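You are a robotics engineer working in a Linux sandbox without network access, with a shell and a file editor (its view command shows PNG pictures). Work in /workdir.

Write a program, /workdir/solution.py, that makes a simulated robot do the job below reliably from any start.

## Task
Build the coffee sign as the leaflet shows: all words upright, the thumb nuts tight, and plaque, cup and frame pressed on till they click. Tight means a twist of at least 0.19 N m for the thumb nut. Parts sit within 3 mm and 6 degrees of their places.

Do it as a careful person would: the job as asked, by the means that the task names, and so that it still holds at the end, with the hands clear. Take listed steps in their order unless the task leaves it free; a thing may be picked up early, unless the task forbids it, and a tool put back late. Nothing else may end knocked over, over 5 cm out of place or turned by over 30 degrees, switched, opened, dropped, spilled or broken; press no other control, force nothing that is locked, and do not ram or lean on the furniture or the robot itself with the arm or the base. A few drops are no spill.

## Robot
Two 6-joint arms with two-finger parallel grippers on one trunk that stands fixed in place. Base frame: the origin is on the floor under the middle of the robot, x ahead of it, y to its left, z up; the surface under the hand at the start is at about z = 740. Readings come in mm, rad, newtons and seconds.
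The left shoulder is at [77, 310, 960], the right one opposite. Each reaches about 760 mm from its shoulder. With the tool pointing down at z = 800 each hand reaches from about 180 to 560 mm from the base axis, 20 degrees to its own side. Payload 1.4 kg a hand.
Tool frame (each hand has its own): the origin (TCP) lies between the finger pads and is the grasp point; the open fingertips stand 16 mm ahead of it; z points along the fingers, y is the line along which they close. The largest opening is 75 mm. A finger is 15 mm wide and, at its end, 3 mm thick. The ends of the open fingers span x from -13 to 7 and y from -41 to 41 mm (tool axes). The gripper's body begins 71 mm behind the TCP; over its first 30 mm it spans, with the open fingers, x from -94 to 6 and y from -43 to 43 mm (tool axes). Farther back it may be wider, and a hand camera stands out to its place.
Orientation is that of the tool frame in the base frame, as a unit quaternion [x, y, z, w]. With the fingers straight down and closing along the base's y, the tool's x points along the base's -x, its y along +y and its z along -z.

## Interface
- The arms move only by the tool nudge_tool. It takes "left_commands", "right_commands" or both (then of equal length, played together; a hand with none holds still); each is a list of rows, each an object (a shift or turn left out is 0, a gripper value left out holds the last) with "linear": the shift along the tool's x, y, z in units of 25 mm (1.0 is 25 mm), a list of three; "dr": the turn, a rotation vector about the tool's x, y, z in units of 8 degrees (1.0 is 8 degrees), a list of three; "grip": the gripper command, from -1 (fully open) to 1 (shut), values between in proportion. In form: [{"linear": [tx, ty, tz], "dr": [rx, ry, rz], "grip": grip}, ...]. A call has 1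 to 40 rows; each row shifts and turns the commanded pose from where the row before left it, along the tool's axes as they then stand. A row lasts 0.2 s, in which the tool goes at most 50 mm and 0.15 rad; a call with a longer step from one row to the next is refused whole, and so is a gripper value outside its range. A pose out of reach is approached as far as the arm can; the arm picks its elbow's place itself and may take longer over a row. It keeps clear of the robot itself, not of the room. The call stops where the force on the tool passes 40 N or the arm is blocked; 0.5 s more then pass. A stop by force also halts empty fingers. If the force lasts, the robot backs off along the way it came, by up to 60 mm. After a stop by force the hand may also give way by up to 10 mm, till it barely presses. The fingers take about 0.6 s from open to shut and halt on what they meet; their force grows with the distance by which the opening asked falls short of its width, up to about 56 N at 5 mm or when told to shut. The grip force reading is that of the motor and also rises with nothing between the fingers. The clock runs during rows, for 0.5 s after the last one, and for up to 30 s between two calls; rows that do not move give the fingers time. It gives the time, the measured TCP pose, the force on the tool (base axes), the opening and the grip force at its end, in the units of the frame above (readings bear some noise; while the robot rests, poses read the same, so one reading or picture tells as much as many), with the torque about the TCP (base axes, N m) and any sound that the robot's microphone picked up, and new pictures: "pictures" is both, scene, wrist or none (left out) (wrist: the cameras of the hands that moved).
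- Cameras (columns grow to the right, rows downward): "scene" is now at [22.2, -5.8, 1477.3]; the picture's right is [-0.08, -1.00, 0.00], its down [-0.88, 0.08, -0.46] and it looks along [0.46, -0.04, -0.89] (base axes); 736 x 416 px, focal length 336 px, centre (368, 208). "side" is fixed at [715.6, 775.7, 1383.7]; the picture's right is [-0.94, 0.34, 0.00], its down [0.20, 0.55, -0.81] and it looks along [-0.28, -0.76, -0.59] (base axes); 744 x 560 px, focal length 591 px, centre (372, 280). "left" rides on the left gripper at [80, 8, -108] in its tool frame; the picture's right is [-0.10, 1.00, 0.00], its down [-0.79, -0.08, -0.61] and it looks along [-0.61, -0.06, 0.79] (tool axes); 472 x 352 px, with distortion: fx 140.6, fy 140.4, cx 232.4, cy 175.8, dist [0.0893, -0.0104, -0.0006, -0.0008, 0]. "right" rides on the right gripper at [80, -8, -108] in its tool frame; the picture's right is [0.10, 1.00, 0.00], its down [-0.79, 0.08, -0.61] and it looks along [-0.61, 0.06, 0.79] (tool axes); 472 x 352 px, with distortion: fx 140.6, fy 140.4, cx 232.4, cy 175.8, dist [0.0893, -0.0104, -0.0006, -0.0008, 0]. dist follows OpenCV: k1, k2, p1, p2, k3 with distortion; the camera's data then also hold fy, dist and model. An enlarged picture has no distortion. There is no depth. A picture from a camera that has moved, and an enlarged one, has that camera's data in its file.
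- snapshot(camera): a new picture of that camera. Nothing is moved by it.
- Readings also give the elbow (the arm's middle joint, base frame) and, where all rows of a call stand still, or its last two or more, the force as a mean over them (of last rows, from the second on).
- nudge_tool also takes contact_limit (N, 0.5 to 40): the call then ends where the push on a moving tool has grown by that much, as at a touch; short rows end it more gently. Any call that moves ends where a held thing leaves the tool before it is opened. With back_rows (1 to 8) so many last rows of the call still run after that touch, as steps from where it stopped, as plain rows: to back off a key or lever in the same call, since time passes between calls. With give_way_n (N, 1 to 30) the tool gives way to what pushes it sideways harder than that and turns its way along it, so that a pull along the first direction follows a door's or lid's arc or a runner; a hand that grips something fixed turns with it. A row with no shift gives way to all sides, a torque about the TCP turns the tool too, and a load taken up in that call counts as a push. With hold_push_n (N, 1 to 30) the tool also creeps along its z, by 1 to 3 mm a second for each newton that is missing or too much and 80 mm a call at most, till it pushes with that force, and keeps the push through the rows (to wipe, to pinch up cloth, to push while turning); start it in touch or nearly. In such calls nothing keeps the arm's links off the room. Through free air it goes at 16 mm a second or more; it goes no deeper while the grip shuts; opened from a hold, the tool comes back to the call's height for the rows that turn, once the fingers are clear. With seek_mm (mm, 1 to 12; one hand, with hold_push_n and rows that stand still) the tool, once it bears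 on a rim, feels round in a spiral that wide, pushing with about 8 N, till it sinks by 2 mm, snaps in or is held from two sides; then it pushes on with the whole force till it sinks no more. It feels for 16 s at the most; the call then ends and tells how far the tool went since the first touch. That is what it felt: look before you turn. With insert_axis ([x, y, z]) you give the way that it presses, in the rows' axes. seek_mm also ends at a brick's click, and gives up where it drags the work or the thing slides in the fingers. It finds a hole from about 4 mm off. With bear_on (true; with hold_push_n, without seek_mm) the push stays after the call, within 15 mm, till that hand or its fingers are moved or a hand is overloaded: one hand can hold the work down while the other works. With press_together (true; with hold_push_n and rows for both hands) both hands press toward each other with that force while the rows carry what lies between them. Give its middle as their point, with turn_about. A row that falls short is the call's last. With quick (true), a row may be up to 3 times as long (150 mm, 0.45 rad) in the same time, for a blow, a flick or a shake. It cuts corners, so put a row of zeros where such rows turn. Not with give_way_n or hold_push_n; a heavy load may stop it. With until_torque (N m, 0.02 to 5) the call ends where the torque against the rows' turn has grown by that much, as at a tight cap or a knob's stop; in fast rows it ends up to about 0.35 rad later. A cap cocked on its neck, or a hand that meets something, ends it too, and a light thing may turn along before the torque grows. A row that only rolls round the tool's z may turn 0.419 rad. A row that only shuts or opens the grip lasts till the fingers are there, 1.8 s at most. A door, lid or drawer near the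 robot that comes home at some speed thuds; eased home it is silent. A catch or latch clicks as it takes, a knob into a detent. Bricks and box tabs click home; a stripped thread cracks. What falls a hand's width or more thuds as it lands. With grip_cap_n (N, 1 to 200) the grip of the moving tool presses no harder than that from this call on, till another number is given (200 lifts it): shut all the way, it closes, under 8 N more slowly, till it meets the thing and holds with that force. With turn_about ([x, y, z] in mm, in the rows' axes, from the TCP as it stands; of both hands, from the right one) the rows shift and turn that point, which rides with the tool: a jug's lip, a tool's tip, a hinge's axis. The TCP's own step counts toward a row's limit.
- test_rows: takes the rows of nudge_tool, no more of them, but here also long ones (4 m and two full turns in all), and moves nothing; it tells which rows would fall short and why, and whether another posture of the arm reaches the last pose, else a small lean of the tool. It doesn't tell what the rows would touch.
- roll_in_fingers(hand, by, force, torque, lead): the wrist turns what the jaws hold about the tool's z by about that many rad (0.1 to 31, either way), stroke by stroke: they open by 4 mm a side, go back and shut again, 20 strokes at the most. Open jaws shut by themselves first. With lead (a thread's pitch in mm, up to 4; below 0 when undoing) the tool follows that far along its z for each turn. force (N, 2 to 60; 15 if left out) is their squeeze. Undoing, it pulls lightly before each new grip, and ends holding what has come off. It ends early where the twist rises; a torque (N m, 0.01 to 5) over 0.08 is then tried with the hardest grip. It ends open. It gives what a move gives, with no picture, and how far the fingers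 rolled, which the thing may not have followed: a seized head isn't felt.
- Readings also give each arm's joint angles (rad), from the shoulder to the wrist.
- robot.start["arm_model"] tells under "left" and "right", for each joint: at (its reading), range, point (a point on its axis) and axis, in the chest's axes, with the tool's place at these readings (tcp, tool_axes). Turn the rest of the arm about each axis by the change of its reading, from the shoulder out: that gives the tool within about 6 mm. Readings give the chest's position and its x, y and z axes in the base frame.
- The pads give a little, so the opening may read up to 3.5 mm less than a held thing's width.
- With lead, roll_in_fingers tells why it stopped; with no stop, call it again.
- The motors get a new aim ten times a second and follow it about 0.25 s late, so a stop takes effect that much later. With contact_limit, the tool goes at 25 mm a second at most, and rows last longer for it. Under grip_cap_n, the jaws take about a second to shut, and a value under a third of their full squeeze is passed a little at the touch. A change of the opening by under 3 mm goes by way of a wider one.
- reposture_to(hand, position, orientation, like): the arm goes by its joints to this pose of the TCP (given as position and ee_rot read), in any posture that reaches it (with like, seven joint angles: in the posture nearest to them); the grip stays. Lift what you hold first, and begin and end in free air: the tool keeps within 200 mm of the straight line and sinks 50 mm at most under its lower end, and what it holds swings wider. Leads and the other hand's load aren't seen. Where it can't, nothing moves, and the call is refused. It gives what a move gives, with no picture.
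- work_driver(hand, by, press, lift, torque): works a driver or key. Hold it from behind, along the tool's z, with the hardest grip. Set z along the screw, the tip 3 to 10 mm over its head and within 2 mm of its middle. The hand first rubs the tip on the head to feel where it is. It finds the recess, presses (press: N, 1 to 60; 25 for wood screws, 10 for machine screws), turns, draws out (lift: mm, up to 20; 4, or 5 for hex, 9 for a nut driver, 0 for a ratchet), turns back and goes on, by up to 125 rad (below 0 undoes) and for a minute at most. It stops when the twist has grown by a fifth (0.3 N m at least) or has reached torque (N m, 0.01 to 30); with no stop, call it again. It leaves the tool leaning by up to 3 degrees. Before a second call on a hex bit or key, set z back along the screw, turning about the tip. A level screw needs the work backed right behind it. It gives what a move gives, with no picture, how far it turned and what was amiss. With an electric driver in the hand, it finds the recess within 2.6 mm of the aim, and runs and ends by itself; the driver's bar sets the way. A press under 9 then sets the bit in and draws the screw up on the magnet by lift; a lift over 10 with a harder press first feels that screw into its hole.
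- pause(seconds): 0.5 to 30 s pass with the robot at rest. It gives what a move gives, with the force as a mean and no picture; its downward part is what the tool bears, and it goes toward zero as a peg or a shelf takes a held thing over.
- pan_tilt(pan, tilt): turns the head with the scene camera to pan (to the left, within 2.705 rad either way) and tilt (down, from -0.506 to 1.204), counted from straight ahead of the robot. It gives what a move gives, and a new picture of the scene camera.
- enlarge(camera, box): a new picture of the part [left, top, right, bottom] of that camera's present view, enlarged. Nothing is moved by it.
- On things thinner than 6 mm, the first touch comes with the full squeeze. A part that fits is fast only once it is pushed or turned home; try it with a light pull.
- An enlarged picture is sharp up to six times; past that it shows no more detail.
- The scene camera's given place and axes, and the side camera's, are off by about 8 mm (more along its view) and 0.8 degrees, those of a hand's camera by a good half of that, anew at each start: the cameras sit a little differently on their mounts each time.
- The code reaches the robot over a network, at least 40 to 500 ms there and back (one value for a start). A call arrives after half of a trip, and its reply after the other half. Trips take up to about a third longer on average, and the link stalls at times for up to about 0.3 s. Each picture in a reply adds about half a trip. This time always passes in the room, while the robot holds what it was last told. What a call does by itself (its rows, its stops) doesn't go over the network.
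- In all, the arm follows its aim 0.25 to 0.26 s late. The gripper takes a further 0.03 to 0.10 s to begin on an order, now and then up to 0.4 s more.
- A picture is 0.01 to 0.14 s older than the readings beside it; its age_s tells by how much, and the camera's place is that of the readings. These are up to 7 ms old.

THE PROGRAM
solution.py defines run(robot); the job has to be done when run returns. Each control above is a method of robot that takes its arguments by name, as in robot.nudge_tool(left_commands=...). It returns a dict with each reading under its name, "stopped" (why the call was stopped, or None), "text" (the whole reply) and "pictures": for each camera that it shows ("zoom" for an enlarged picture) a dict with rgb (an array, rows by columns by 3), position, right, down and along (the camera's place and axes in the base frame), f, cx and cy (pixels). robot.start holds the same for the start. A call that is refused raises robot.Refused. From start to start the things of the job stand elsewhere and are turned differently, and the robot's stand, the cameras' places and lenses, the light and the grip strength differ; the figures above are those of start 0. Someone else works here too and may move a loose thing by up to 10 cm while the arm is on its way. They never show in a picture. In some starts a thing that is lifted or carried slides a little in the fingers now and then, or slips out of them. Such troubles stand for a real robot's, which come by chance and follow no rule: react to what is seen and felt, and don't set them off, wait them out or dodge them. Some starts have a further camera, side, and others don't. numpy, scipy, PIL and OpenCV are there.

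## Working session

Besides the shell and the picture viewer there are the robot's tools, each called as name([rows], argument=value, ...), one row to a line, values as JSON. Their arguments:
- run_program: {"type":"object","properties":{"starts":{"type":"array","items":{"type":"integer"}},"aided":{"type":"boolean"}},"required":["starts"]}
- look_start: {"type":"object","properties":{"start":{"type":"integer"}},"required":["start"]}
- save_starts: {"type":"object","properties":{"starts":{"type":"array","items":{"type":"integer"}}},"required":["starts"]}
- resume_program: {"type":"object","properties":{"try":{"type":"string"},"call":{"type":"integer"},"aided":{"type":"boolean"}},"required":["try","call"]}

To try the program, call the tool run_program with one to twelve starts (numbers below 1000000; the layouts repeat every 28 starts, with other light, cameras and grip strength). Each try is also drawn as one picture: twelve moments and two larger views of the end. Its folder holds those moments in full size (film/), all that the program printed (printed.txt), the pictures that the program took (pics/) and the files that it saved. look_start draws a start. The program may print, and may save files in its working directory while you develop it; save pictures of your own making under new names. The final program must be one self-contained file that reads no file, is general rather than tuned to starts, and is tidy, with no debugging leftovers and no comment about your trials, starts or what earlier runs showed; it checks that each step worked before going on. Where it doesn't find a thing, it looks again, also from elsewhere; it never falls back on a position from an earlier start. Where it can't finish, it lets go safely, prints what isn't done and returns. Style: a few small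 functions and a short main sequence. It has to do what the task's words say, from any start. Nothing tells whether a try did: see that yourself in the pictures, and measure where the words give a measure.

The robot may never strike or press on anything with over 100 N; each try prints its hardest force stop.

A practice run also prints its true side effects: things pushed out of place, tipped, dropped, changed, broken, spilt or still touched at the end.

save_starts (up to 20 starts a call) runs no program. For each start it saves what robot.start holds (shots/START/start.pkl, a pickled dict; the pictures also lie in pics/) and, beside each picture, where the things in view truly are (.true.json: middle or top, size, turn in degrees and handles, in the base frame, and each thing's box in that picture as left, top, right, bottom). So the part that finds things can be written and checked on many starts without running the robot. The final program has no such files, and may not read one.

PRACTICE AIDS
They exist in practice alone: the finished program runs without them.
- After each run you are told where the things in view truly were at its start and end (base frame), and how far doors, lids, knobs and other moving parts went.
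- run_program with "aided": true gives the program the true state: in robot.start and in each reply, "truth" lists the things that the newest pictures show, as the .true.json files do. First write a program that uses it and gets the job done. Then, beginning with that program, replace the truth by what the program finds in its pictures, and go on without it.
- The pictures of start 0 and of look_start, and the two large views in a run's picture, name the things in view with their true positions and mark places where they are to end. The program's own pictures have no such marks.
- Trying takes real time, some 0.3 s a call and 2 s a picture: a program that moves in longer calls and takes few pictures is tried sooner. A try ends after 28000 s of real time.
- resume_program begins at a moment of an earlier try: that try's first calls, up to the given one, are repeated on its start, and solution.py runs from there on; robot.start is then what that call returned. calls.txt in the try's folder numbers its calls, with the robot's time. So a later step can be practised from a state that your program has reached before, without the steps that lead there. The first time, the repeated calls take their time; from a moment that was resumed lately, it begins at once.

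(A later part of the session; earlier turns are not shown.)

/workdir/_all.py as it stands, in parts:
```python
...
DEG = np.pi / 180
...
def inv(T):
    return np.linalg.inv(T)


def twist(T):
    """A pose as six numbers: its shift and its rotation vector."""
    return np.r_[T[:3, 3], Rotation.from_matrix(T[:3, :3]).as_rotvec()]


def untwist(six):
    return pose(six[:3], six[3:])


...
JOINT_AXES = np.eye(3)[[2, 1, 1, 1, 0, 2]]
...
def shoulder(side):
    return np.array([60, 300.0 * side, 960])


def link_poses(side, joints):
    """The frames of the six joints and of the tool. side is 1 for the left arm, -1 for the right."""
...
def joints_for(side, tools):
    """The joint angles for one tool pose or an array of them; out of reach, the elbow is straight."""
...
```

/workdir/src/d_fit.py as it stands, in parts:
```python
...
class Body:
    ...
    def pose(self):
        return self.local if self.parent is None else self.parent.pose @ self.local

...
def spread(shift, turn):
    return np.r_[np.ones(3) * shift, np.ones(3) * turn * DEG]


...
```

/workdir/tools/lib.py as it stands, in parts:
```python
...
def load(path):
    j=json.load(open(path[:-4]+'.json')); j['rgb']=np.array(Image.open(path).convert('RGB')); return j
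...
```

View /workdir/pics/a.png

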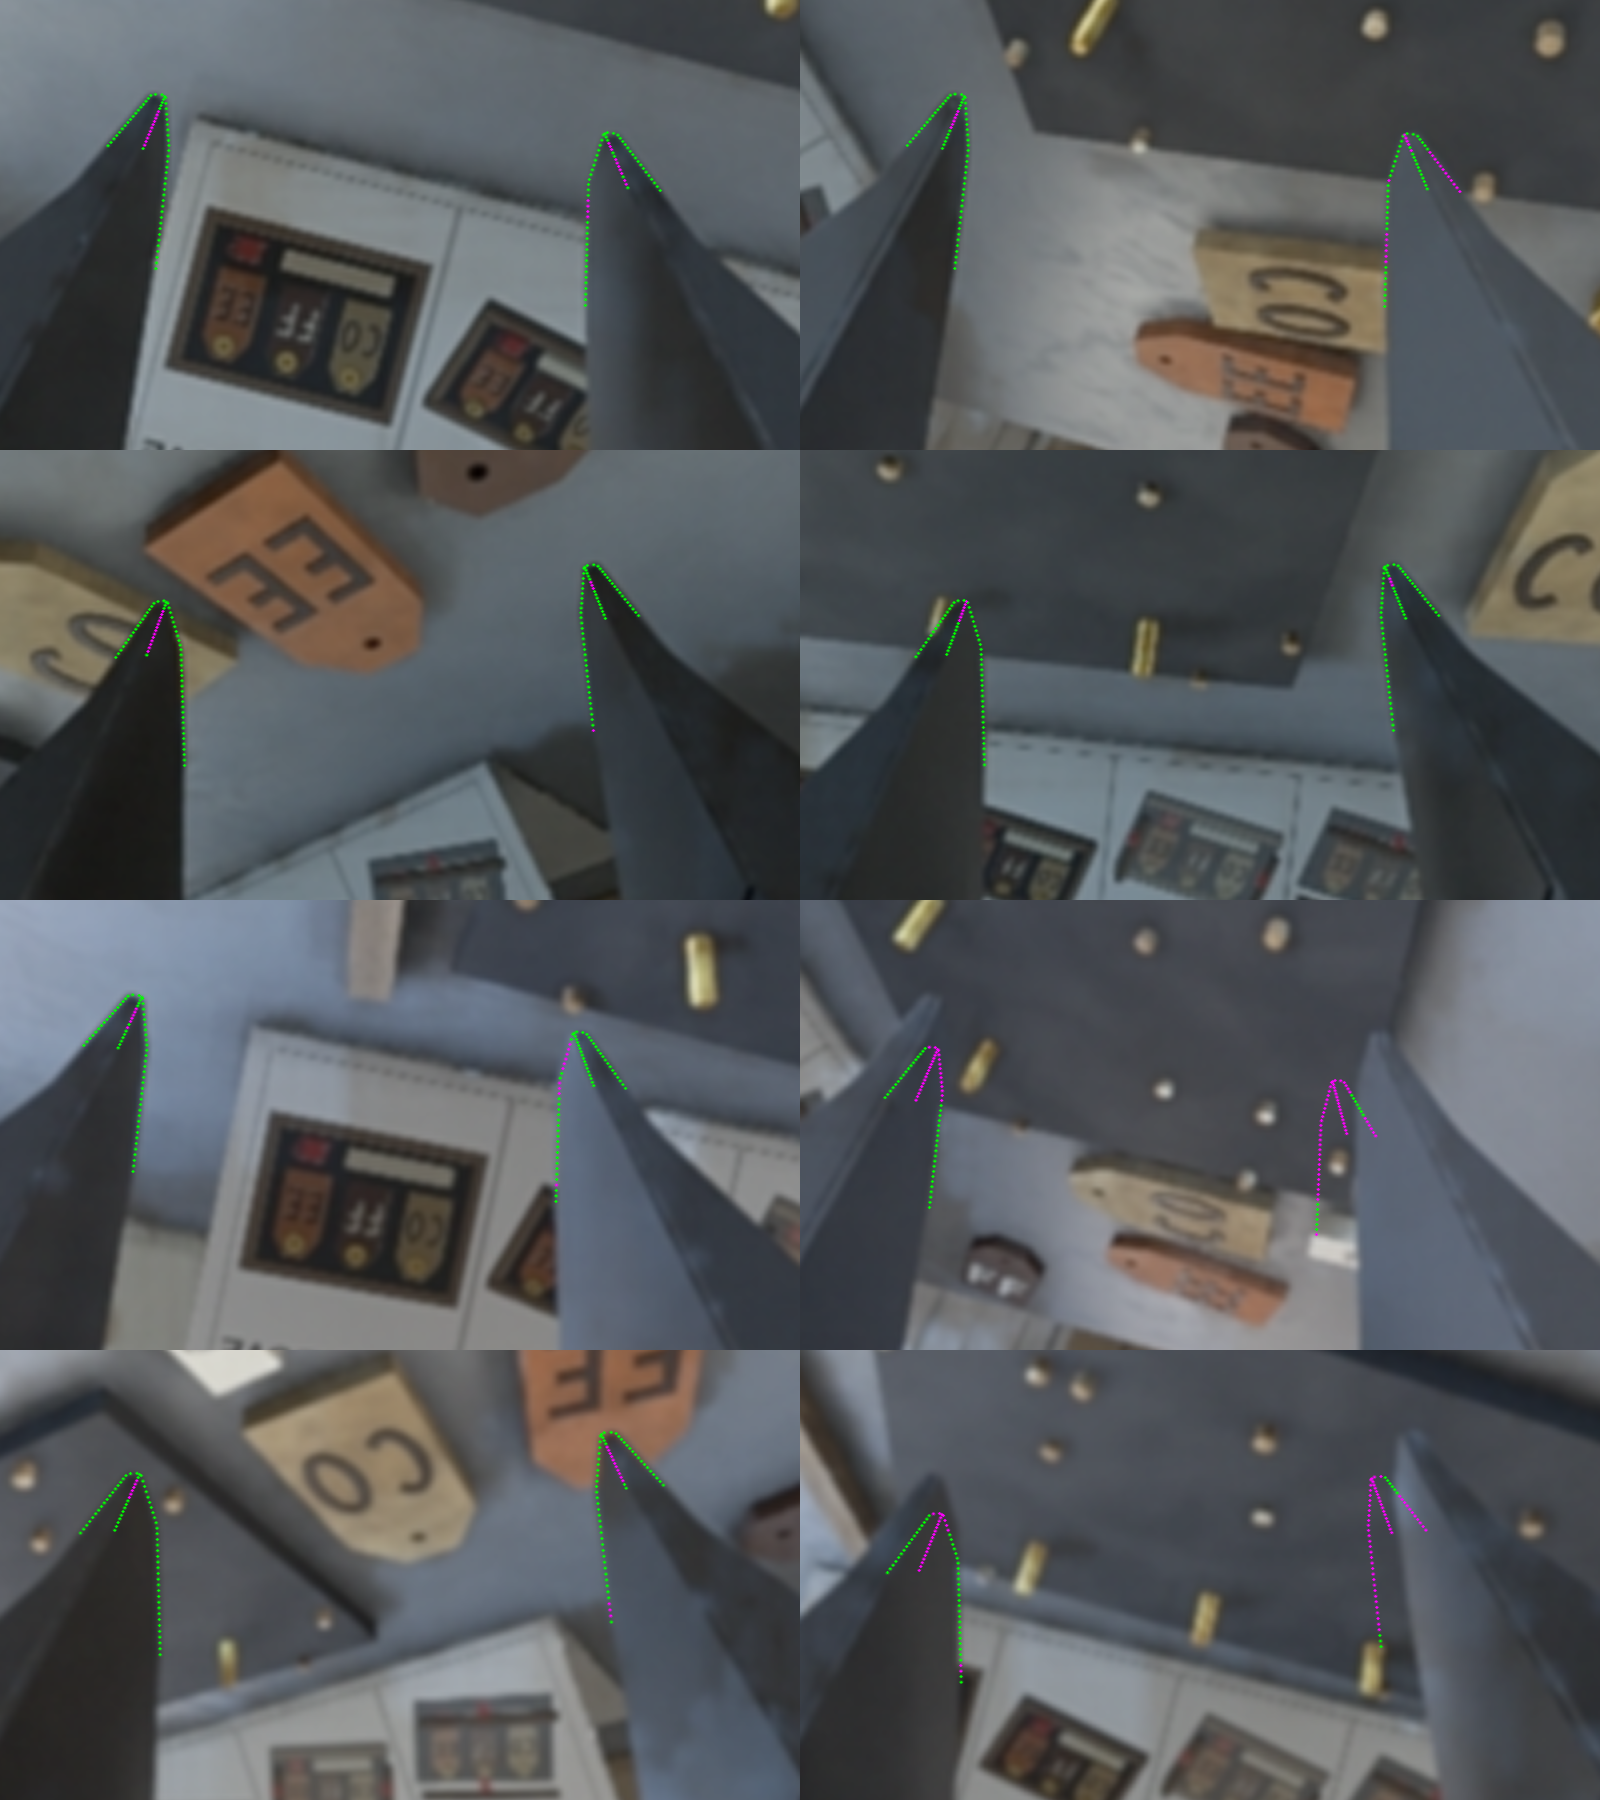

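```bash
cd /workdir; export OMP_NUM_THREADS=1; cat > exp/t5.py <<'E'
exec(open('/workdir/tools/lib.py').read())
OUT=pickle.load(open('exp/cal.pkl','rb'))
def adj(T):
    R=T[:3,:3]; return np.block([[R,np.cross(T[:3,3],R.T).T],[0*R,R]])
def feats(side,o,prev,use):
    # read tool pose from the camera's (finer) reading
    R=o['Rf']; q=joints_for(side,R); fr=link_poses(side,q); C=o['C0']
    J=np.stack([adj(inv(C)@f)[:,3:]@a for f,a in zip(fr,JOINT_AXES)],1)
    P=np.array([f[:3,3] for f in fr]); m=np.array([0,0,1.2,.9,.4,.6,.3])
    tq=np.array([sum(np.cross(P[k]-P[j],[0,0,-9.8e-3*m[k]]) for k in range(j,7))@(fr[j][:3,:3]@JOINT_AXES[j]) for j in range(6)])
    lag=joints_for(side,o['T'])-q
    B={'off':J*2*DEG,'mount':np.diag(spread(4,.5)),'base':adj(inv(C)@pose(shoulder(side)))*spread(2,.3),'sag':J*tq*.3*DEG,'gain':J*q*.01,'sin':np.c_[J*np.sin(q),J*np.cos(q)]*.01,'sin2':np.c_[J*np.sin(2*q),J*np.cos(2*q)]*.005,'lag':J*lag*.5,'sgn':J*np.tanh(tq/.1)*.3*DEG,'dir':J*prev*.3*DEG}
    return np.hstack([B[u] for u in use])
for key,out in OUT.items():
    side=1 if key[1]=='left' else -1
    m0=untwist(np.mean([twist(o['m0']) for o in out],0)); dirs=[]; d=np.zeros(6); qp=None
    for o in out:
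        o['Rf']=o['C0']@inv(m0); q=joints_for(side,o['Rf'])
        if qp is not None: d=np.clip(d+(q-qp)/.005,-1,1)
        qp=q; dirs.append(d)
    E=np.array([twist(inv(o['C0'])@o['C']) for o in out])
    print(key)
    for use in (['off','mount'],['off','mount','base'],['off','mount','sag'],*[['off','mount','sag',x] for x in ('base','gain','sin','sin2','lag','sgn','dir')],['off','mount','sag','base','sin','sgn','dir']):
        A=np.array([feats(side,o,d,use) for o,d in zip(out,dirs)]); W=np.array([np.linalg.inv(o['cov']+np.diag(spread(.3,.08)**2)) for o in out])
        Hs=np.einsum('nij,nik,nkl->njl',A,W,A); g=np.einsum('nij,nik,nk->nj',A,W,E); I=np.eye(A.shape[2])
        res=np.array([adj(m0)@(E[n]-A[n]@np.linalg.solve(Hs.sum(0)-Hs[n]+I,g.sum(0)-g[n])) for n in range(len(out))])*[1,1,1,57,57,57]
        w=np.linalg.solve(Hs.sum(0)+I,g.sum(0))
        print('  ','+'.join(use[2:]).ljust(22),res[:22].std(0),res[22:].std(0),w[-6:] if len(use)>2 else w[:6]*2)
E
python3 exp/t5.py
```

```text
(0, 'right')
                          [2.64 3.   0.71 0.24 0.25 0.22] [0.55 0.91 0.42 0.03 0.05 0.11] [-0.37  0.84 -2.25  3.87 -0.18  3.05]
   base                   [0.71 0.52 0.4  0.13 0.16 0.1 ] [0.6  0.85 0.44 0.03 0.05 0.11] [ 4.62  1.29 -2.37 -0.64 -3.26 -0.01]
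   sag                    [2.29 2.66 0.9  0.23 0.29 0.2 ] [0.57 0.9  0.41 0.03 0.05 0.11] [ 0.   -0.03 -1.08  4.43 -6.74 -2.44]
   sag+base               [0.67 0.54 0.41 0.09 0.12 0.11] [0.6  0.86 0.44 0.03 0.05 0.11] [ 4.66  1.29 -2.46 -0.4  -3.69 -0.01]
   sag+gain               [1.2  1.67 1.   0.27 0.28 0.4 ] [0.58 0.9  0.44 0.03 0.05 0.11] [-1.47  2.79  2.72  1.12  0.72  0.07]
   sag+sin                [1.2  1.66 1.   0.27 0.27 0.44] [0.58 0.9  0.44 0.03 0.05 0.11] [ 0.09 -2.72  1.42 -0.16 -2.62  0.3 ]
   sag+sin2               [1.31 1.61 0.97 0.29 0.28 0.42] [0.57 0.9  0.44 0.03 0.05 0.11] [ 0.74 -2.51  1.67  1.61 -3.16  0.19]
   sag+lag                [1.96 2.75 0.91 0.31 0.33 0.24] [0.41 0.69 0.37 0.03 0.04 0.11] [-1.56 -0.06  0.08 -0.33  1.74 -0.31]
   sag+sgn                [2.28 2.67 0.87 0.28 0.3  0.21] [0.57 0.9  0.41 0.03 0.05 0.11] [ 0.    0.1  -0.08 -0.52 -1.36 -1.02]
   sag+dir                [2.04 2.75 0.84 0.28 0.35 0.25] [0.42 0.72 0.5  0.04 0.07 0.08] [-0.21  0.06  0.04 -0.2   0.85 -0.22]
   sag+base+sin+sgn+dir   [0.71 0.61 0.32 0.11 0.12 0.12] [0.49 0.76 0.38 0.02 0.04 0.09] [-0.12 -0.11  0.09  0.07 -0.17 -0.08]
(0, 'left')
                          [3.34 2.99 1.18 0.34 0.16 0.12] [0.53 0.8  0.38 0.03 0.04 0.1 ] [-0.36  1.32 -2.58  3.96  1.46 -4.72]
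   base                   [0.77 0.87 0.51 0.18 0.12 0.1 ] [0.53 0.77 0.41 0.03 0.04 0.1 ] [ 5.43 -1.62 -1.57 -0.31 -1.82 -0.05]
   sag                    [2.98 2.36 1.32 0.38 0.33 0.1 ] [0.53 0.81 0.38 0.04 0.05 0.1 ] [ 0.   -0.12 -1.63  5.2  -5.35 -0.19]
   sag+base               [0.71 0.93 0.44 0.16 0.12 0.09] [0.53 0.77 0.41 0.03 0.05 0.1 ] [ 5.36 -1.64 -1.72 -0.44 -2.01 -0.05]
   sag+gain               [1.22 1.4  0.94 0.28 0.28 0.35] [0.52 0.8  0.4  0.04 0.05 0.1 ] [-1.89  1.73  2.66  1.5   0.82 -0.06]
   sag+sin                [1.11 1.26 0.88 0.29 0.28 0.38] [0.53 0.8  0.4  0.04 0.05 0.1 ] [ 0.04 -2.05  0.75  2.58  0.58 -0.94]
   sag+sin2               [1.31 1.27 0.91 0.3  0.26 0.39] [0.53 0.8  0.4  0.04 0.05 0.1 ] [-1.06 -2.15  1.51  1.98  0.08 -0.37]
   sag+lag                [3.14 2.39 1.3  0.41 0.35 0.12] [0.44 0.64 0.2  0.03 0.05 0.08] [-1.23 -0.48 -0.46 -0.62 -0.65 -0.1 ]
   sag+sgn                [2.93 2.31 1.32 0.44 0.34 0.11] [0.54 0.81 0.38 0.04 0.05 0.1 ] [ 0.    0.14 -0.05  0.93 -0.6  -0.04]
   sag+dir                [2.37 1.91 1.25 0.43 0.36 0.21] [0.43 0.64 0.36 0.04 0.05 0.08] [-0.75 -0.08  0.19 -0.02 -0.7  -0.39]
   sag+base+sin+sgn+dir   [0.71 0.85 0.39 0.18 0.13 0.13] [0.43 0.53 0.3  0.02 0.04 0.07] [-0.25 -0.15  0.03  0.02 -0.34 -0.12]
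(10, 'right')
                          [1.33 1.15 1.22 0.34 0.28 0.18] [0.68 0.93 0.37 0.04 0.04 0.11] [-0.53  0.15  1.08 -1.36  1.23 -0.35]
   base                   [0.78 0.61 0.43 0.11 0.17 0.12] [0.67 0.94 0.36 0.04 0.04 0.11] [-1.88 -1.34 -0.27 -1.35 -3.08 -0.03]
   sag                    [1.27 1.13 1.53 0.32 0.28 0.19] [0.68 0.94 0.38 0.04 0.05 0.11] [ 0.    0.21  0.49 -0.19 -1.48  0.9 ]
   sag+base               [0.78 0.65 0.4  0.09 0.15 0.12] [0.67 0.94 0.36 0.04 0.05 0.11] [-1.9  -1.36 -0.33 -1.13 -3.56 -0.03]
   sag+gain               [1.06 1.13 1.54 0.27 0.28 0.17] [0.69 0.94 0.38 0.04 0.05 0.11] [ 0.63  1.24 -1.71 -1.92  1.53  0.01]
   sag+sin                [1.11 1.14 1.56 0.27 0.28 0.19] [0.68 0.94 0.38 0.04 0.05 0.11] [-0.36 -1.13  0.13 -2.8  -1.7  -0.15]
   sag+sin2               [1.2  1.17 1.57 0.28 0.29 0.19] [0.67 0.95 0.37 0.04 0.05 0.11] [-0.46 -1.02 -0.01 -0.89 -2.06 -0.07]
   sag+lag                [1.43 1.17 1.53 0.32 0.26 0.19] [0.69 0.96 0.43 0.05 0.06 0.13] [-0.05 -0.07 -0.38 -0.03 -0.06 -0.18]
   sag+sgn                [1.31 1.14 1.52 0.33 0.27 0.2 ] [0.68 0.94 0.38 0.04 0.05 0.11] [ 0.   -0.06  0.04  0.45 -0.16  0.35]
   sag+dir                [1.35 1.11 1.59 0.32 0.3  0.19] [0.68 0.95 0.42 0.05 0.06 0.11] [-0.04 -0.03  0.01  0.21  0.06 -0.15]
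   sag+base+sin+sgn+dir   [0.86 0.75 0.36 0.09 0.15 0.13] [0.55 0.77 0.32 0.03 0.04 0.09] [-0.18 -0.1   0.04  0.05 -0.34 -0.1 ]
(10, 'left')
                          [1.07 0.93 0.83 0.29 0.25 0.15] [0.63 0.84 0.38 0.02 0.03 0.11] [ 0.65 -0.3   1.24 -1.15 -1.91 -1.73]
   base                   [0.73 0.56 0.55 0.17 0.13 0.11] [0.63 0.83 0.38 0.02 0.03 0.11] [-1.4   0.48  0.43  0.78 -2.85  0.05]
   sag                    [0.82 1.12 0.99 0.26 0.24 0.16] [0.63 0.84 0.4  0.02 0.04 0.11] [ 0.    0.26  0.24  0.3  -0.31  0.49]
   sag+base               [0.7  0.68 0.49 0.12 0.13 0.1 ] [0.63 0.84 0.38 0.02 0.04 0.11] [-1.3   0.45 -0.39  0.61 -3.03  0.05]
   sag+gain               [0.83 1.08 1.08 0.23 0.25 0.13] [0.64 0.84 0.4  0.02 0.04 0.11] [ 0.35  0.02 -0.68 -0.9   0.7  -0.04]
   sag+sin                [0.79 1.03 1.11 0.23 0.25 0.13] [0.64 0.84 0.39 0.02 0.04 0.11] [ 1.16  0.08  0.45  0.    2.22 -0.15]
   sag+sin2               [0.83 1.02 1.11 0.22 0.25 0.13] [0.65 0.84 0.39 0.02 0.04 0.11] [ 0.66 -0.7  -0.08 -1.03  2.14 -0.12]
   sag+lag                [0.87 1.09 0.92 0.26 0.24 0.17] [0.59 0.76 0.12 0.03 0.03 0.12] [-0.72 -0.63 -0.37 -0.18 -0.08 -0.27]
   sag+sgn                [0.86 1.13 1.   0.24 0.25 0.16] [0.63 0.84 0.4  0.02 0.04 0.11] [ 0.   -0.11  0.07  0.53 -0.29  0.23]
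   sag+dir                [0.95 1.06 0.83 0.25 0.24 0.16] [0.64 0.81 0.45 0.03 0.05 0.11] [-0.05 -0.28  0.08  0.06 -0.19 -0.16]
   sag+base+sin+sgn+dir   [0.7  0.74 0.35 0.1  0.13 0.11] [0.54 0.7  0.35 0.02 0.04 0.09] [-0.16 -0.15  0.05  0.03 -0.23 -0.11]
```

```bash
cd /workdir && ls -la . src exp tools && cat src/a_geom.py src/b_shape.py src/c_kit.py
```

```text
.:
total 80
drwxr-xr-x  9 agent agent  4096 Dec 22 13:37 .
drwxr-xr-x 22 root  root   4096 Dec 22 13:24 ..
-rw-r--r--  1 agent agent 20085 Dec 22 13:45 _all.py
drwxr-xr-x  2 agent agent  4096 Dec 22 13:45 exp
drwxr-xr-x  2 agent agent  4096 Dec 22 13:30 pics
drwxr-xr-x 12 agent agent  4096 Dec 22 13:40 runs
drwxr-xr-x 30 agent agent  4096 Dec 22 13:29 shots
-rw-r--r--  1 agent agent 21798 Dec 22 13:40 solution.py
drwxr-xr-x  2 agent agent  4096 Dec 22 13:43 src
drwxr-xr-x  3 agent agent  4096 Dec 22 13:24 start0
drwxr-xr-x  2 agent agent  4096 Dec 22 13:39 tools

exp:
total 212
drwxr-xr-x 2 agent agent   4096 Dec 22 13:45 .
drwxr-xr-x 9 agent agent   4096 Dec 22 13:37 ..
-rw-r--r-- 1 agent agent 172145 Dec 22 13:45 cal.pkl
-rw-r--r-- 1 agent agent   1094 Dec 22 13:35 fk.py
-rw-r--r-- 1 agent agent   2532 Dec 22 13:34 geo0.py
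-rw-r--r-- 1 agent agent   2522 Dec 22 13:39 m1.py
-rw-r--r-- 1 agent agent    675 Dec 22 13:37 t1.py
-rw-r--r-- 1 agent agent   3829 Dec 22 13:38 t2.py
-rw-r--r-- 1 agent agent    596 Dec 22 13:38 t3.py
-rw-r--r-- 1 agent agent   1848 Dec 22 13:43 t4.py
-rw-r--r-- 1 agent agent   2113 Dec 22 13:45 t5.py

src:
total 36
drwxr-xr-x 2 agent agent  4096 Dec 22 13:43 .
drwxr-xr-x 9 agent agent  4096 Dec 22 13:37 ..
-rw-r--r-- 1 agent agent  1394 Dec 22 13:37 a_geom.py
-rw-r--r-- 1 agent agent  3809 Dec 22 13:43 b_shape.py
-rw-r--r-- 1 agent agent  1697 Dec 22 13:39 c_kit.py
-rw-r--r-- 1 agent agent 10220 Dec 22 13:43 d_fit.py
-rw-r--r-- 1 agent agent  2965 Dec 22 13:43 f_kin.py

tools:
total 20
drwxr-xr-x 2 agent agent 4096 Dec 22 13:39 .
drwxr-xr-x 9 agent agent 4096 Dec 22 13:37 ..
-rw-r--r-- 1 agent agent  364 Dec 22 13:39 build.py
-rw-r--r-- 1 agent agent 1768 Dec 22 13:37 lib.py
-rw-r--r-- 1 agent agent  583 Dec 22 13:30 mont.py
"""Builds the coffee tag sign: tags, thumb nuts, plaque, cup and frame, in the leaflet's order.

Everything is located by fitting the edges of simple solid models to enlarged pictures.
Lengths are in mm, angles in rad, poses are 4 x 4 matrices.
"""
import itertools

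import cv2
import numpy as np
from scipy import ndimage
from scipy.spatial import ConvexHull
from scipy.spatial.transform import Rotation

DEG = np.pi / 180
TABLE = 740.0


class Failure(Exception):
    """A step did not work."""


# ---------------------------------------------------------------- poses

def pose(shift=(0, 0, 0), turn=(0, 0, 0)):
    T = np.eye(4)
    T[:3, :3] = Rotation.from_rotvec(turn).as_matrix()
    T[:3, 3] = shift
    return T


def flat(x, y, yaw=0.0, z=TABLE):
    return pose((x, y, z), (0, 0, yaw))


def inv(T):
    return np.linalg.inv(T)


def twist(T):
    """A pose as six numbers: its shift and its rotation vector."""
    return np.r_[T[:3, 3], Rotation.from_matrix(T[:3, :3]).as_rotvec()]


def untwist(six):
    return pose(six[:3], six[3:])


def apply(T, points):
    return np.asarray(points, float) @ T[:3, :3].T + T[:3, 3]


def raised(T, height):
    return pose((0, 0, height)) @ T


def yaw_of(T):
    return np.arctan2(T[1, 0], T[0, 0])


def unit(v):
    return v / (np.linalg.norm(v, axis=-1, keepdims=True) + 1e-12)


def length(v):
    return np.linalg.norm(v, axis=-1)


# ---------------------------------------------------------------- solid models

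WARM, DARK, LIGHT, PLAIN, FINGER = range(5)     # how a surface differs from what is seen behind it


def circle(x, y, radius, corners=16):
    angles = np.arange(corners) * 2 * np.pi / corners
    return np.c_[x + radius * np.cos(angles), y + radius * np.sin(angles)]


def rectangle(x0, x1, y0, y1):
    return np.array([(x0, y0), (x1, y0), (x1, y1), (x0, y1)], float)


def prism(outline, *heights):
    return np.array([(x, y, z) for z in heights for x, y in outline], float)


def hull_edges(corners):
    """The edges of a convex solid: both ends and the normals of the two faces that meet there."""
    hull = ConvexHull(corners)
    for face, neighbours in enumerate(hull.neighbors):
        for k, other in enumerate(neighbours):
            normals = hull.equations[[face, other], :3]
            if face < other and normals[0] @ normals[1] < 0.9999:
                yield (*corners[np.delete(hull.simplices[face], k)], *normals[np.argsort(-normals[:, 2])])


def hole_edges(x, y, z, radius):
    rim = prism(circle(x, y, radius, 24), z)
    for a, b in zip(rim, np.roll(rim, 1, axis=0)):
        yield a, b, np.array([0, 0, 1.0]), unit(np.array([x, y, z]) - (a + b) / 2)


class Shape:
    """Convex solids, each given as (corners, shade), with round holes; keeps points along their edges."""

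    def __init__(self, solids, holes=(), spacing=2.0):
        edges = [(edge, shade, k) for k, (corners, shade) in enumerate(solids) for edge in hull_edges(corners)]
        edges += [(edge, LIGHT, -1) for hole in holes for edge in hole_edges(*hole)]
        rows = []
        for (a, b, upper, lower), shade, k in edges:
            count = max(1, round(length(b - a) / spacing))
            rows += [np.r_[a + (b - a) * (i + 0.5) / count, (b - a) / count, upper, lower, shade, k]
                     for i in range(count)]
        rows = np.array(rows)
        self.points, self.steps, self.upper, self.lower = np.split(rows[:, :12], 4, axis=1)
        self.shade, self.solid = rows[:, 12:].T.astype(int)
        self.solids = [corners for corners, _ in solids]
        self.faces = [np.unique(ConvexHull(corners).equations.round(5), axis=0) for corners in self.solids]
        self.corners = np.vstack(self.solids)
        self.outline = self.corners[ConvexHull(self.corners[:, :2]).vertices, :2]

    def hides(self, eye, points, margin):
        """Which points lie behind the shape, grown by the margin, as seen from the eye."""
        hidden = np.zeros(len(points), bool)
        rays = eye - points
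        for corners, faces in zip(self.solids, self.faces):
            middle = corners.mean(0)
            near = np.flatnonzero(length(np.cross(middle - points, unit(rays)))
                                  < length(corners - middle).max() + 2 * abs(margin))
            gap = points[near] @ faces[:, :3].T + faces[:, 3] - margin
            rate = rays[near] @ faces[:, :3].T + 1e-9
            enter = np.where(rate < 0, -gap / rate, 0).max(1, initial=0)
            leave = np.where(rate > 0, -gap / rate, 1).min(1, initial=1)
            hidden[near] |= enter < leave
        return hidden

    def edges_seen(self, eye):
        """The edge points that show from the eye, and whether each lies on the shape's outline."""
        rays = eye - self.points
        upper, lower = (rays * self.upper).sum(1) > 0, (rays * self.lower).sum(1) > 0
        sharp = (self.upper * self.lower).sum(1) < 0.5
        seen = np.flatnonzero((upper != lower) | (upper & sharp))
        beside = self.points[seen] + (0.7, 0.7, -0.15) * unit(self.upper[seen] + self.lower[seen])
        seen = seen[np.where(self.solid[seen] < 0, upper[seen], ~self.hides(eye, beside, -0.05))]
        return seen, (upper != lower)[seen]


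# ---------------------------------------------------------------- the kit

BOARD_TOP, STUD_TOP, TAG_THICK, THICK = 14.0, 37.0, 10.4, 13.6
STUDS = [(x, 57.0) for x in (-78.0, 0, 78.0)]
TAG_PEGS = [(x, -20.0) for x, _ in STUDS]
SNAP_PEGS = ([(sx * 100.0, sy * 92.7) for sx in (-1, 1) for sy in (-1, 1)]
             + [(sx * 132.7, sy * 55.0) for sx in (-1, 1) for sy in (-1, 1)]
             + [(-77.0, -62.0), (13.0, -62.0), (71.0, -60.0), (85.0, -60.0)])
TAG_HOLE = 38.0


def pin(x, y, top, radius, tip):
    return np.r_[prism(circle(x, y, radius), BOARD_TOP, top - 1.7), prism(circle(x, y, tip), top)], WARM


BOARD = Shape([(prism(rectangle(-140, 140, -100, 100), 0, BOARD_TOP), DARK)]
              + [pin(x, y, STUD_TOP, 3.0, 2.0) for x, y in STUDS]
              + [pin(x, y, BOARD_TOP + 5.5, 2.88, 1.4) for x, y in TAG_PEGS]
              + [pin(x, y, BOARD_TOP + 7.5, 2.88, 1.4) for x, y in SNAP_PEGS], spacing=4.0)
TAG = Shape([(prism([(-28, -54), (28, -54), (28, 30), (12, 54), (-12, 54), (-28, 30)], 0, TAG_THICK), WARM)],
            holes=[(0, TAG_HOLE, TAG_THICK, 3.55)])
NUT = Shape([(prism(circle(0, 0, 13, 12), 0, THICK), WARM)], holes=[(0, 0, THICK, 3.35)], spacing=1.5)
PLAQUE = Shape([(prism(rectangle(-68, 68, -12, 12), 0, THICK), LIGHT)])
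CUP = Shape([(prism(rectangle(-14, 14, -11, 11), 0, THICK), WARM),
             (prism(rectangle(-19.4, 19.4, -15, -11), 0, THICK), WARM),
             (prism(circle(18.6, 2, 7.3, 24), 0, THICK), WARM)], holes=[(18.6, 2, THICK, 4.0)], spacing=1.5)
LONG_RAIL = Shape([(prism(rectangle(-140, 140, -7.33, 7.33), 0, 14), WARM)], spacing=2.5)
SHORT_RAIL = Shape([(prism(rectangle(-84.5, 84.5, -7.33, 7.33), 0, 14), WARM)], spacing=2.5)
```

```bash
cd /workdir && cat src/d_fit.py src/f_kin.py
```

```text
# ---------------------------------------------------------------- fitting models to pictures

class Body:
    """Something with a pose, relative to its parent if it has one, and maybe with a shape."""

    def __init__(self, local, shape=None, parent=None, name=""):
        self.local, self.shape, self.parent, self.name = local, shape, parent, name

    @property
    def pose(self):
        return self.local if self.parent is None else self.parent.pose @ self.local

    def attach(self, parent):
        self.local, self.parent = (self.pose if parent is None else inv(parent.pose) @ self.pose), parent

    def rides_on(self, other):
        return self is other or (self.parent is not None and self.parent.rides_on(other))


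def camera_pose(picture):
    T = np.eye(4)
    T[:3, :3] = Rotation.from_matrix(np.c_[picture["right"], picture["down"], picture["along"]]).as_matrix()
    T[:3, 3] = picture["position"]
    return T


def sample(image, pixels):
    """The image's values at a two-dimensional array of pixel positions."""
    return cv2.remap(image, pixels.astype(np.float32), None, cv2.INTER_LINEAR, borderMode=cv2.BORDER_REPLICATE)


class View:
    """An undistorted picture together with the body of the camera that took it."""

    def __init__(self, picture, camera):
        self.camera, self.f = camera, picture["f"]
        self.centre = np.array([picture["cx"], picture["cy"]]) - 0.5
        self.image = cv2.GaussianBlur(np.float32(picture["rgb"]), (0, 0), 0.7)
        self.size = np.array(self.image.shape[1::-1])

    def project(self, points):
        p = apply(inv(self.camera.pose), points)
        return self.f * p[..., :2] / np.maximum(p[..., 2:], 1e-3) + self.centre

    def contains(self, pixels, border=4):
        return ((pixels > border) & (pixels < self.size - 1 - border)).all(-1)


def warmth(colour):
    return np.log((colour[..., 0] + 12) / (colour[..., 2] + 12))


def lightness(colour):
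    return np.log(colour.mean(-1) + 12)


class Trace:
    """A body's visible edge points in one view, each with the picture's edges that lie across it."""

    def __init__(self, view, body, others):
        self.view, self.body = view, body
        shape, T, eye = body.shape, body.pose, view.camera.pose[:3, 3]
        seen, outer = shape.edges_seen(apply(inv(T), eye))
        points = apply(T, shape.points[seen])
        keep = view.contains(view.project(points))
        for other in others:
            if other is not body and keep.any():
                back = inv(other.pose)
                keep[keep] = ~other.shape.hides(apply(back, eye), apply(back, points[keep]), 0.4)
        seen, outer, points = seen[keep], outer[keep], points[keep]
        self.seen, self.pixels = seen, view.project(points)
        along = view.project(points + shape.steps[seen] @ T[:3, :3].T) - self.pixels
        self.span = np.minimum(length(along), 8)
        outward = np.where(outer[:, None] & (shape.solid[seen, None] >= 0),
                           shape.lower[seen] + shape.upper[seen], shape.lower[seen])
        outward = view.project(points + 0.1 * outward @ T[:3, :3].T) - self.pixels
        self.across = unit(along) @ np.array([[0, 1], [-1, 0]])
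        self.across *= np.where((self.across * outward).sum(1) < 0, -1, 1)[:, None]
        self.span *= np.where(shape.shade[seen] == DARK, np.where(shape.points[seen, 2] < 1, 0.1, 0.5), 1)
        self.shade = np.where(outer | (shape.solid[seen] < 0), shape.shade[seen], PLAIN)

    def find_edges(self, reach):
        """Sets offsets and merits: where the strongest few edges cross each point's normal, and how good they are."""
        steps = np.arange(-reach, reach + 1.0)
        line = self.pixels[:, None] + steps[:, None] * self.across[:, None]
        side = (self.across @ np.array([[0, 1.2], [-1.2, 0]]))[:, None]
        colour = sum(sample(self.view.image, line + k * side) for k in (-1, 0, 1)) / 3
        slope = length(np.gradient(colour, axis=1))
        inner, outer = np.roll(colour, 2, axis=1), np.roll(colour, -2, axis=1)
        warmer, lighter = warmth(inner) - warmth(outer), lightness(inner) - lightness(outer)
        cue = np.choose(self.shade[:, None], [warmer / 0.08, 0.7 - lighter, np.maximum(lighter, warmer) / 0.08,
                                         0.7 + lighter, -lighter / 0.1])
        contrast = (slope - np.minimum(np.roll(slope, 3, axis=1), np.roll(slope, -3, axis=1))) / (length(colour) + 40)
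        merit = contrast ** 2 / (contrast ** 2 + 0.03 ** 2) * np.clip(cue, 0.15, 1)
        merit *= (slope == ndimage.maximum_filter1d(slope, 5, axis=1)) & (abs(steps) < reach - 1)
        before, after = np.roll(slope, 1, axis=1), np.roll(slope, -1, axis=1)
        fine = np.clip(0.5 * (after - before) / np.maximum(2 * slope - before - after, 1e-6), -0.5, 0.5)
        best = np.argsort(-merit, axis=1)[:, :5]
        self.offsets = np.take_along_axis(steps + fine, best, axis=1)
        self.merits = np.take_along_axis(merit, best, axis=1)

    def points(self):
        return apply(self.body.pose, self.body.shape.points[self.seen])

    def match(self, blur):
        """For each point the distance to its likeliest edge (px), and the belief that it has one."""
        moved = ((self.view.project(self.points()) - self.pixels) * self.across).sum(1)
        gaps = self.offsets - moved[:, None]
        odds = self.merits * np.exp(-0.5 * (gaps / blur) ** 2)
        best = np.arange(len(gaps)), odds.argmax(1)
        return gaps[best], odds[best] / (odds[best] + 0.15) * 1.15

    def slopes(self, mover, way):
        """How far each point goes along a way in the picture (px) for each of a body's six small motions."""
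        sign = self.body.rides_on(mover) - self.view.camera.rides_on(mover)
        camera, points = self.view.camera.pose, self.points()
        p = apply(inv(camera), points)
        pull = np.c_[way, -(way * p[:, :2]).sum(1) / p[:, 2]] * self.view.f / p[:, 2:]
        pull = pull @ camera[:3, :3].T @ mover.pose[:3, :3]
        return sign * np.c_[pull, np.cross(apply(inv(mover.pose), points), pull)]


def traces_of(views, bodies, screens):
    traces = [Trace(view, body, [*bodies, *screens]) for view in views for body in bodies]
    return [trace for trace in traces if len(trace.seen)]


def search(view, bodies, mover, sigma, screens=()):
    """Coarse alignment: tries many poses of one body and keeps that whose outlines part the colours best."""
    traces = [t for t in traces_of([view], bodies, screens) if t.body.rides_on(mover) != view.camera.rides_on(mover)]
    if not traces:
        return
    pixels, across, shade, span = (np.concatenate([getattr(t, key) for t in traces])
                                   for key in ("pixels", "across", "shade", "span"))
    flow = np.stack([np.vstack([t.slopes(mover, way + 0 * t.pixels) for t in traces]) for way in np.eye(2)], 1)
    random = np.random.default_rng(0)
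    odds = span * np.choose(shade, [1, 1, 1, 1e-6, 1])
    some = random.choice(len(odds), 250, p=odds / odds.sum())
    fields = np.dstack([warmth(view.image), lightness(view.image)])
    tries = random.normal(size=(4000, 6)) * 1.3
    for blur in (8, 8, 5, 5, 3, 3, 2, 1.5):
        soft = cv2.GaussianBlur(fields, (0, 0), blur)
        moved = pixels[some] + np.einsum("pak,tk->tpa", flow[some] * sigma, tries, optimize=True)
        steps = sample(soft, moved - blur * across[some]) - sample(soft, moved + blur * across[some])
        steps = (steps * np.array([(8, 0), (0, -4), (0, 4), (0, 0), (0, -3)])[shade[some]]).sum(2)
        best = tries[np.argsort(0.004 * (tries ** 2).sum(1) - np.tanh(steps).mean(1))[:60]]
        parents, plus, minus = best[random.integers(len(best), size=(3, 1200))]
        tries = np.r_[best, parents + (plus - minus) * random.uniform(0, 0.7, (1200, 1))]
    mover.local = mover.local @ untwist(best[0] * sigma)


class Fit:
    """Moves the free bodies till the models' edges lie on the pictures' edges.

    free gives each body that may move the spread (six numbers, in its own axes) of its present pose;
    screens only hide things; reach is how far off the edges may be at first (px).
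    """

    def __init__(self, views, bodies, free, screens=(), reach=12):
        self.free = list(free)
        self.priors = [body.local.copy() for body in free]
        self.firmness = 1 / np.concatenate([*free.values(), []]) ** 2
        self.information = np.diag(self.firmness)
        blur = reach / 2
        while True:
            self.traces = traces_of(views, bodies, screens)
            for trace in self.traces:
                trace.find_edges(int(2.5 * blur) + 4)
            for shrink in (1, 1, 0.8, 0.65, 0.5) if free else ():
                self.step(max(blur * shrink, 0.8))
            if blur <= 1.5:
                break
            blur = max(blur / 2.5, 1.0)

    def step(self, blur):
        drift = np.concatenate([twist(inv(prior) @ body.local) for prior, body in zip(self.priors, self.free)])
        self.information, pull = np.diag(self.firmness), -self.firmness * drift
        for trace in self.traces:
            gaps, belief = trace.match(blur)
            slopes = np.hstack([trace.slopes(body, trace.across) for body in self.free])
            weighted = slopes.T * belief * trace.span / (8 * blur ** 2)
            self.information, pull = self.information + weighted @ slopes, pull + weighted @ gaps
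        for body, six in zip(self.free, np.linalg.solve(self.information, pull).reshape(-1, 6)):
            body.local = body.local @ untwist(six)

    def support(self, body, view=None):
        """The share of a body's visible edges that the pictures confirm."""
        traces = [t for t in self.traces if t.body is body and view in (None, t.view)]
        return sum(t.match(1.0)[1] @ t.span for t in traces) / (sum(t.span.sum() for t in traces) + 10)

    def covariance(self, body):
        k = 6 * self.free.index(body)
        return np.linalg.inv(self.information)[k:k + 6, k:k + 6]


def spread(shift, turn):
    return np.r_[np.ones(3) * shift, np.ones(3) * turn * DEG]


def sliding(shift, turn):
    """The spread of a thing that lies flat on the table."""
    return spread((shift, shift, 0.01), np.array([0.001, 0.001, turn]))


# ---------------------------------------------------------------- kinematics

FINGERS_DOWN = np.diag([-1.0, 1, -1, 1])
JOINT_AXES = np.eye(3)[[2, 1, 1, 1, 0, 2]]
LINKS = np.array([(20, 0, 0), (0, 0, 264), (245, 0, 60), (0, 0, -74), (0, 0, 0), (-44, 0, -166.3)])
JOINT_RANGES = np.array([(-2.0, 2.0), (-1.53, 2.05), (-1.33, 1.48), (-3.1, -0.035), (-1.53, 1.53), (-2.05, 2.05)])


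def shoulder(side):
    return np.array([60, 300.0 * side, 960])


def link_poses(side, joints):
    """The frames of the six joints and of the tool. side is 1 for the left arm, -1 for the right."""
    frames, T = [], pose(shoulder(side))
    for axis, link, angle in zip(JOINT_AXES, LINKS, joints):
        frames.append(T @ pose(turn=axis * angle))
        T = frames[-1] @ pose(link)
    return frames + [T @ FINGERS_DOWN]


def joints_for(side, tools):
    """The joint angles for one tool pose or an array of them; out of reach, the elbow is straight."""
    wrist = tools[..., :3, :] @ (-44, 0, -166.3, 1) - shoulder(side)
    swing = np.arctan2(wrist[..., 1], wrist[..., 0])
    turned = Rotation.from_rotvec(np.multiply.outer(-swing, (0, 0, 1))).as_matrix()
    m = turned @ tools[..., :3, :3] @ FINGERS_DOWN[:3, :3]
    pitch = np.arctan2(m[..., 0, 2], m[..., 2, 2])
    out, up = length(wrist[..., :2]) - 20 + 74 * np.sin(pitch), wrist[..., 2] + 74 * np.cos(pitch)
    upper, fore = length(LINKS[1:3])
    bend = np.arccos(np.clip((out ** 2 + up ** 2 - upper ** 2 - fore ** 2) / (2 * upper * fore), -1, 1))
    lift = np.arctan2(out, up) - np.arctan2(fore * np.sin(bend), upper + fore * np.cos(bend))
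    elbow = bend - np.arctan2(LINKS[2, 0], LINKS[2, 2])
    return np.stack([swing, lift, elbow, pitch - lift - elbow, -np.arcsin(np.clip(m[..., 1, 2], -1, 1)),
                     np.arctan2(m[..., 1, 0], m[..., 1, 1])], -1)


def leeway(side, tools):
    """How far the joint nearest to its end is from there (rad); below zero the pose is out of reach."""
    joints = joints_for(side, tools)
    room = np.minimum(joints - JOINT_RANGES[:, 0], JOINT_RANGES[:, 1] - joints)
    room[..., 2] = np.minimum(room[..., 2], 0.5 * (joints[..., 2] - JOINT_RANGES[2, 0] - 0.35))
    return room.min(-1)


def finger_shapes(sign):
    """A finger's tip and the rest of it, with the pad at y = 0."""
    def solid(*levels):
        return np.vstack([prism(rectangle(back, 6.5, 0, sign * thick), z) for z, back, thick in levels]), FINGER
    return (Shape([solid((16, -4, 2.2), (-2, -21, 5.5))], spacing=1.0),
            Shape([solid((-2, -22, 6.5), (-42, -66, 31)), solid((-40, -93, 32), (-71, -93, 32))], spacing=9.0))


FINGERS = {sign: finger_shapes(sign) for sign in (-1, 1)}
PALM = Shape([(prism(rectangle(-94, 6, -46, 46), -56, -100), DARK), (prism(circle(-44, 0, 32, 8), -100, -170), DARK)],
             spacing=9.0)
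STALK = Shape([(prism(rectangle(62, 102, -22, 22), -90, -130), DARK), (prism(rectangle(-20, 70, -12, 12), -100, -118), DARK)],
              spacing=9.0)
```

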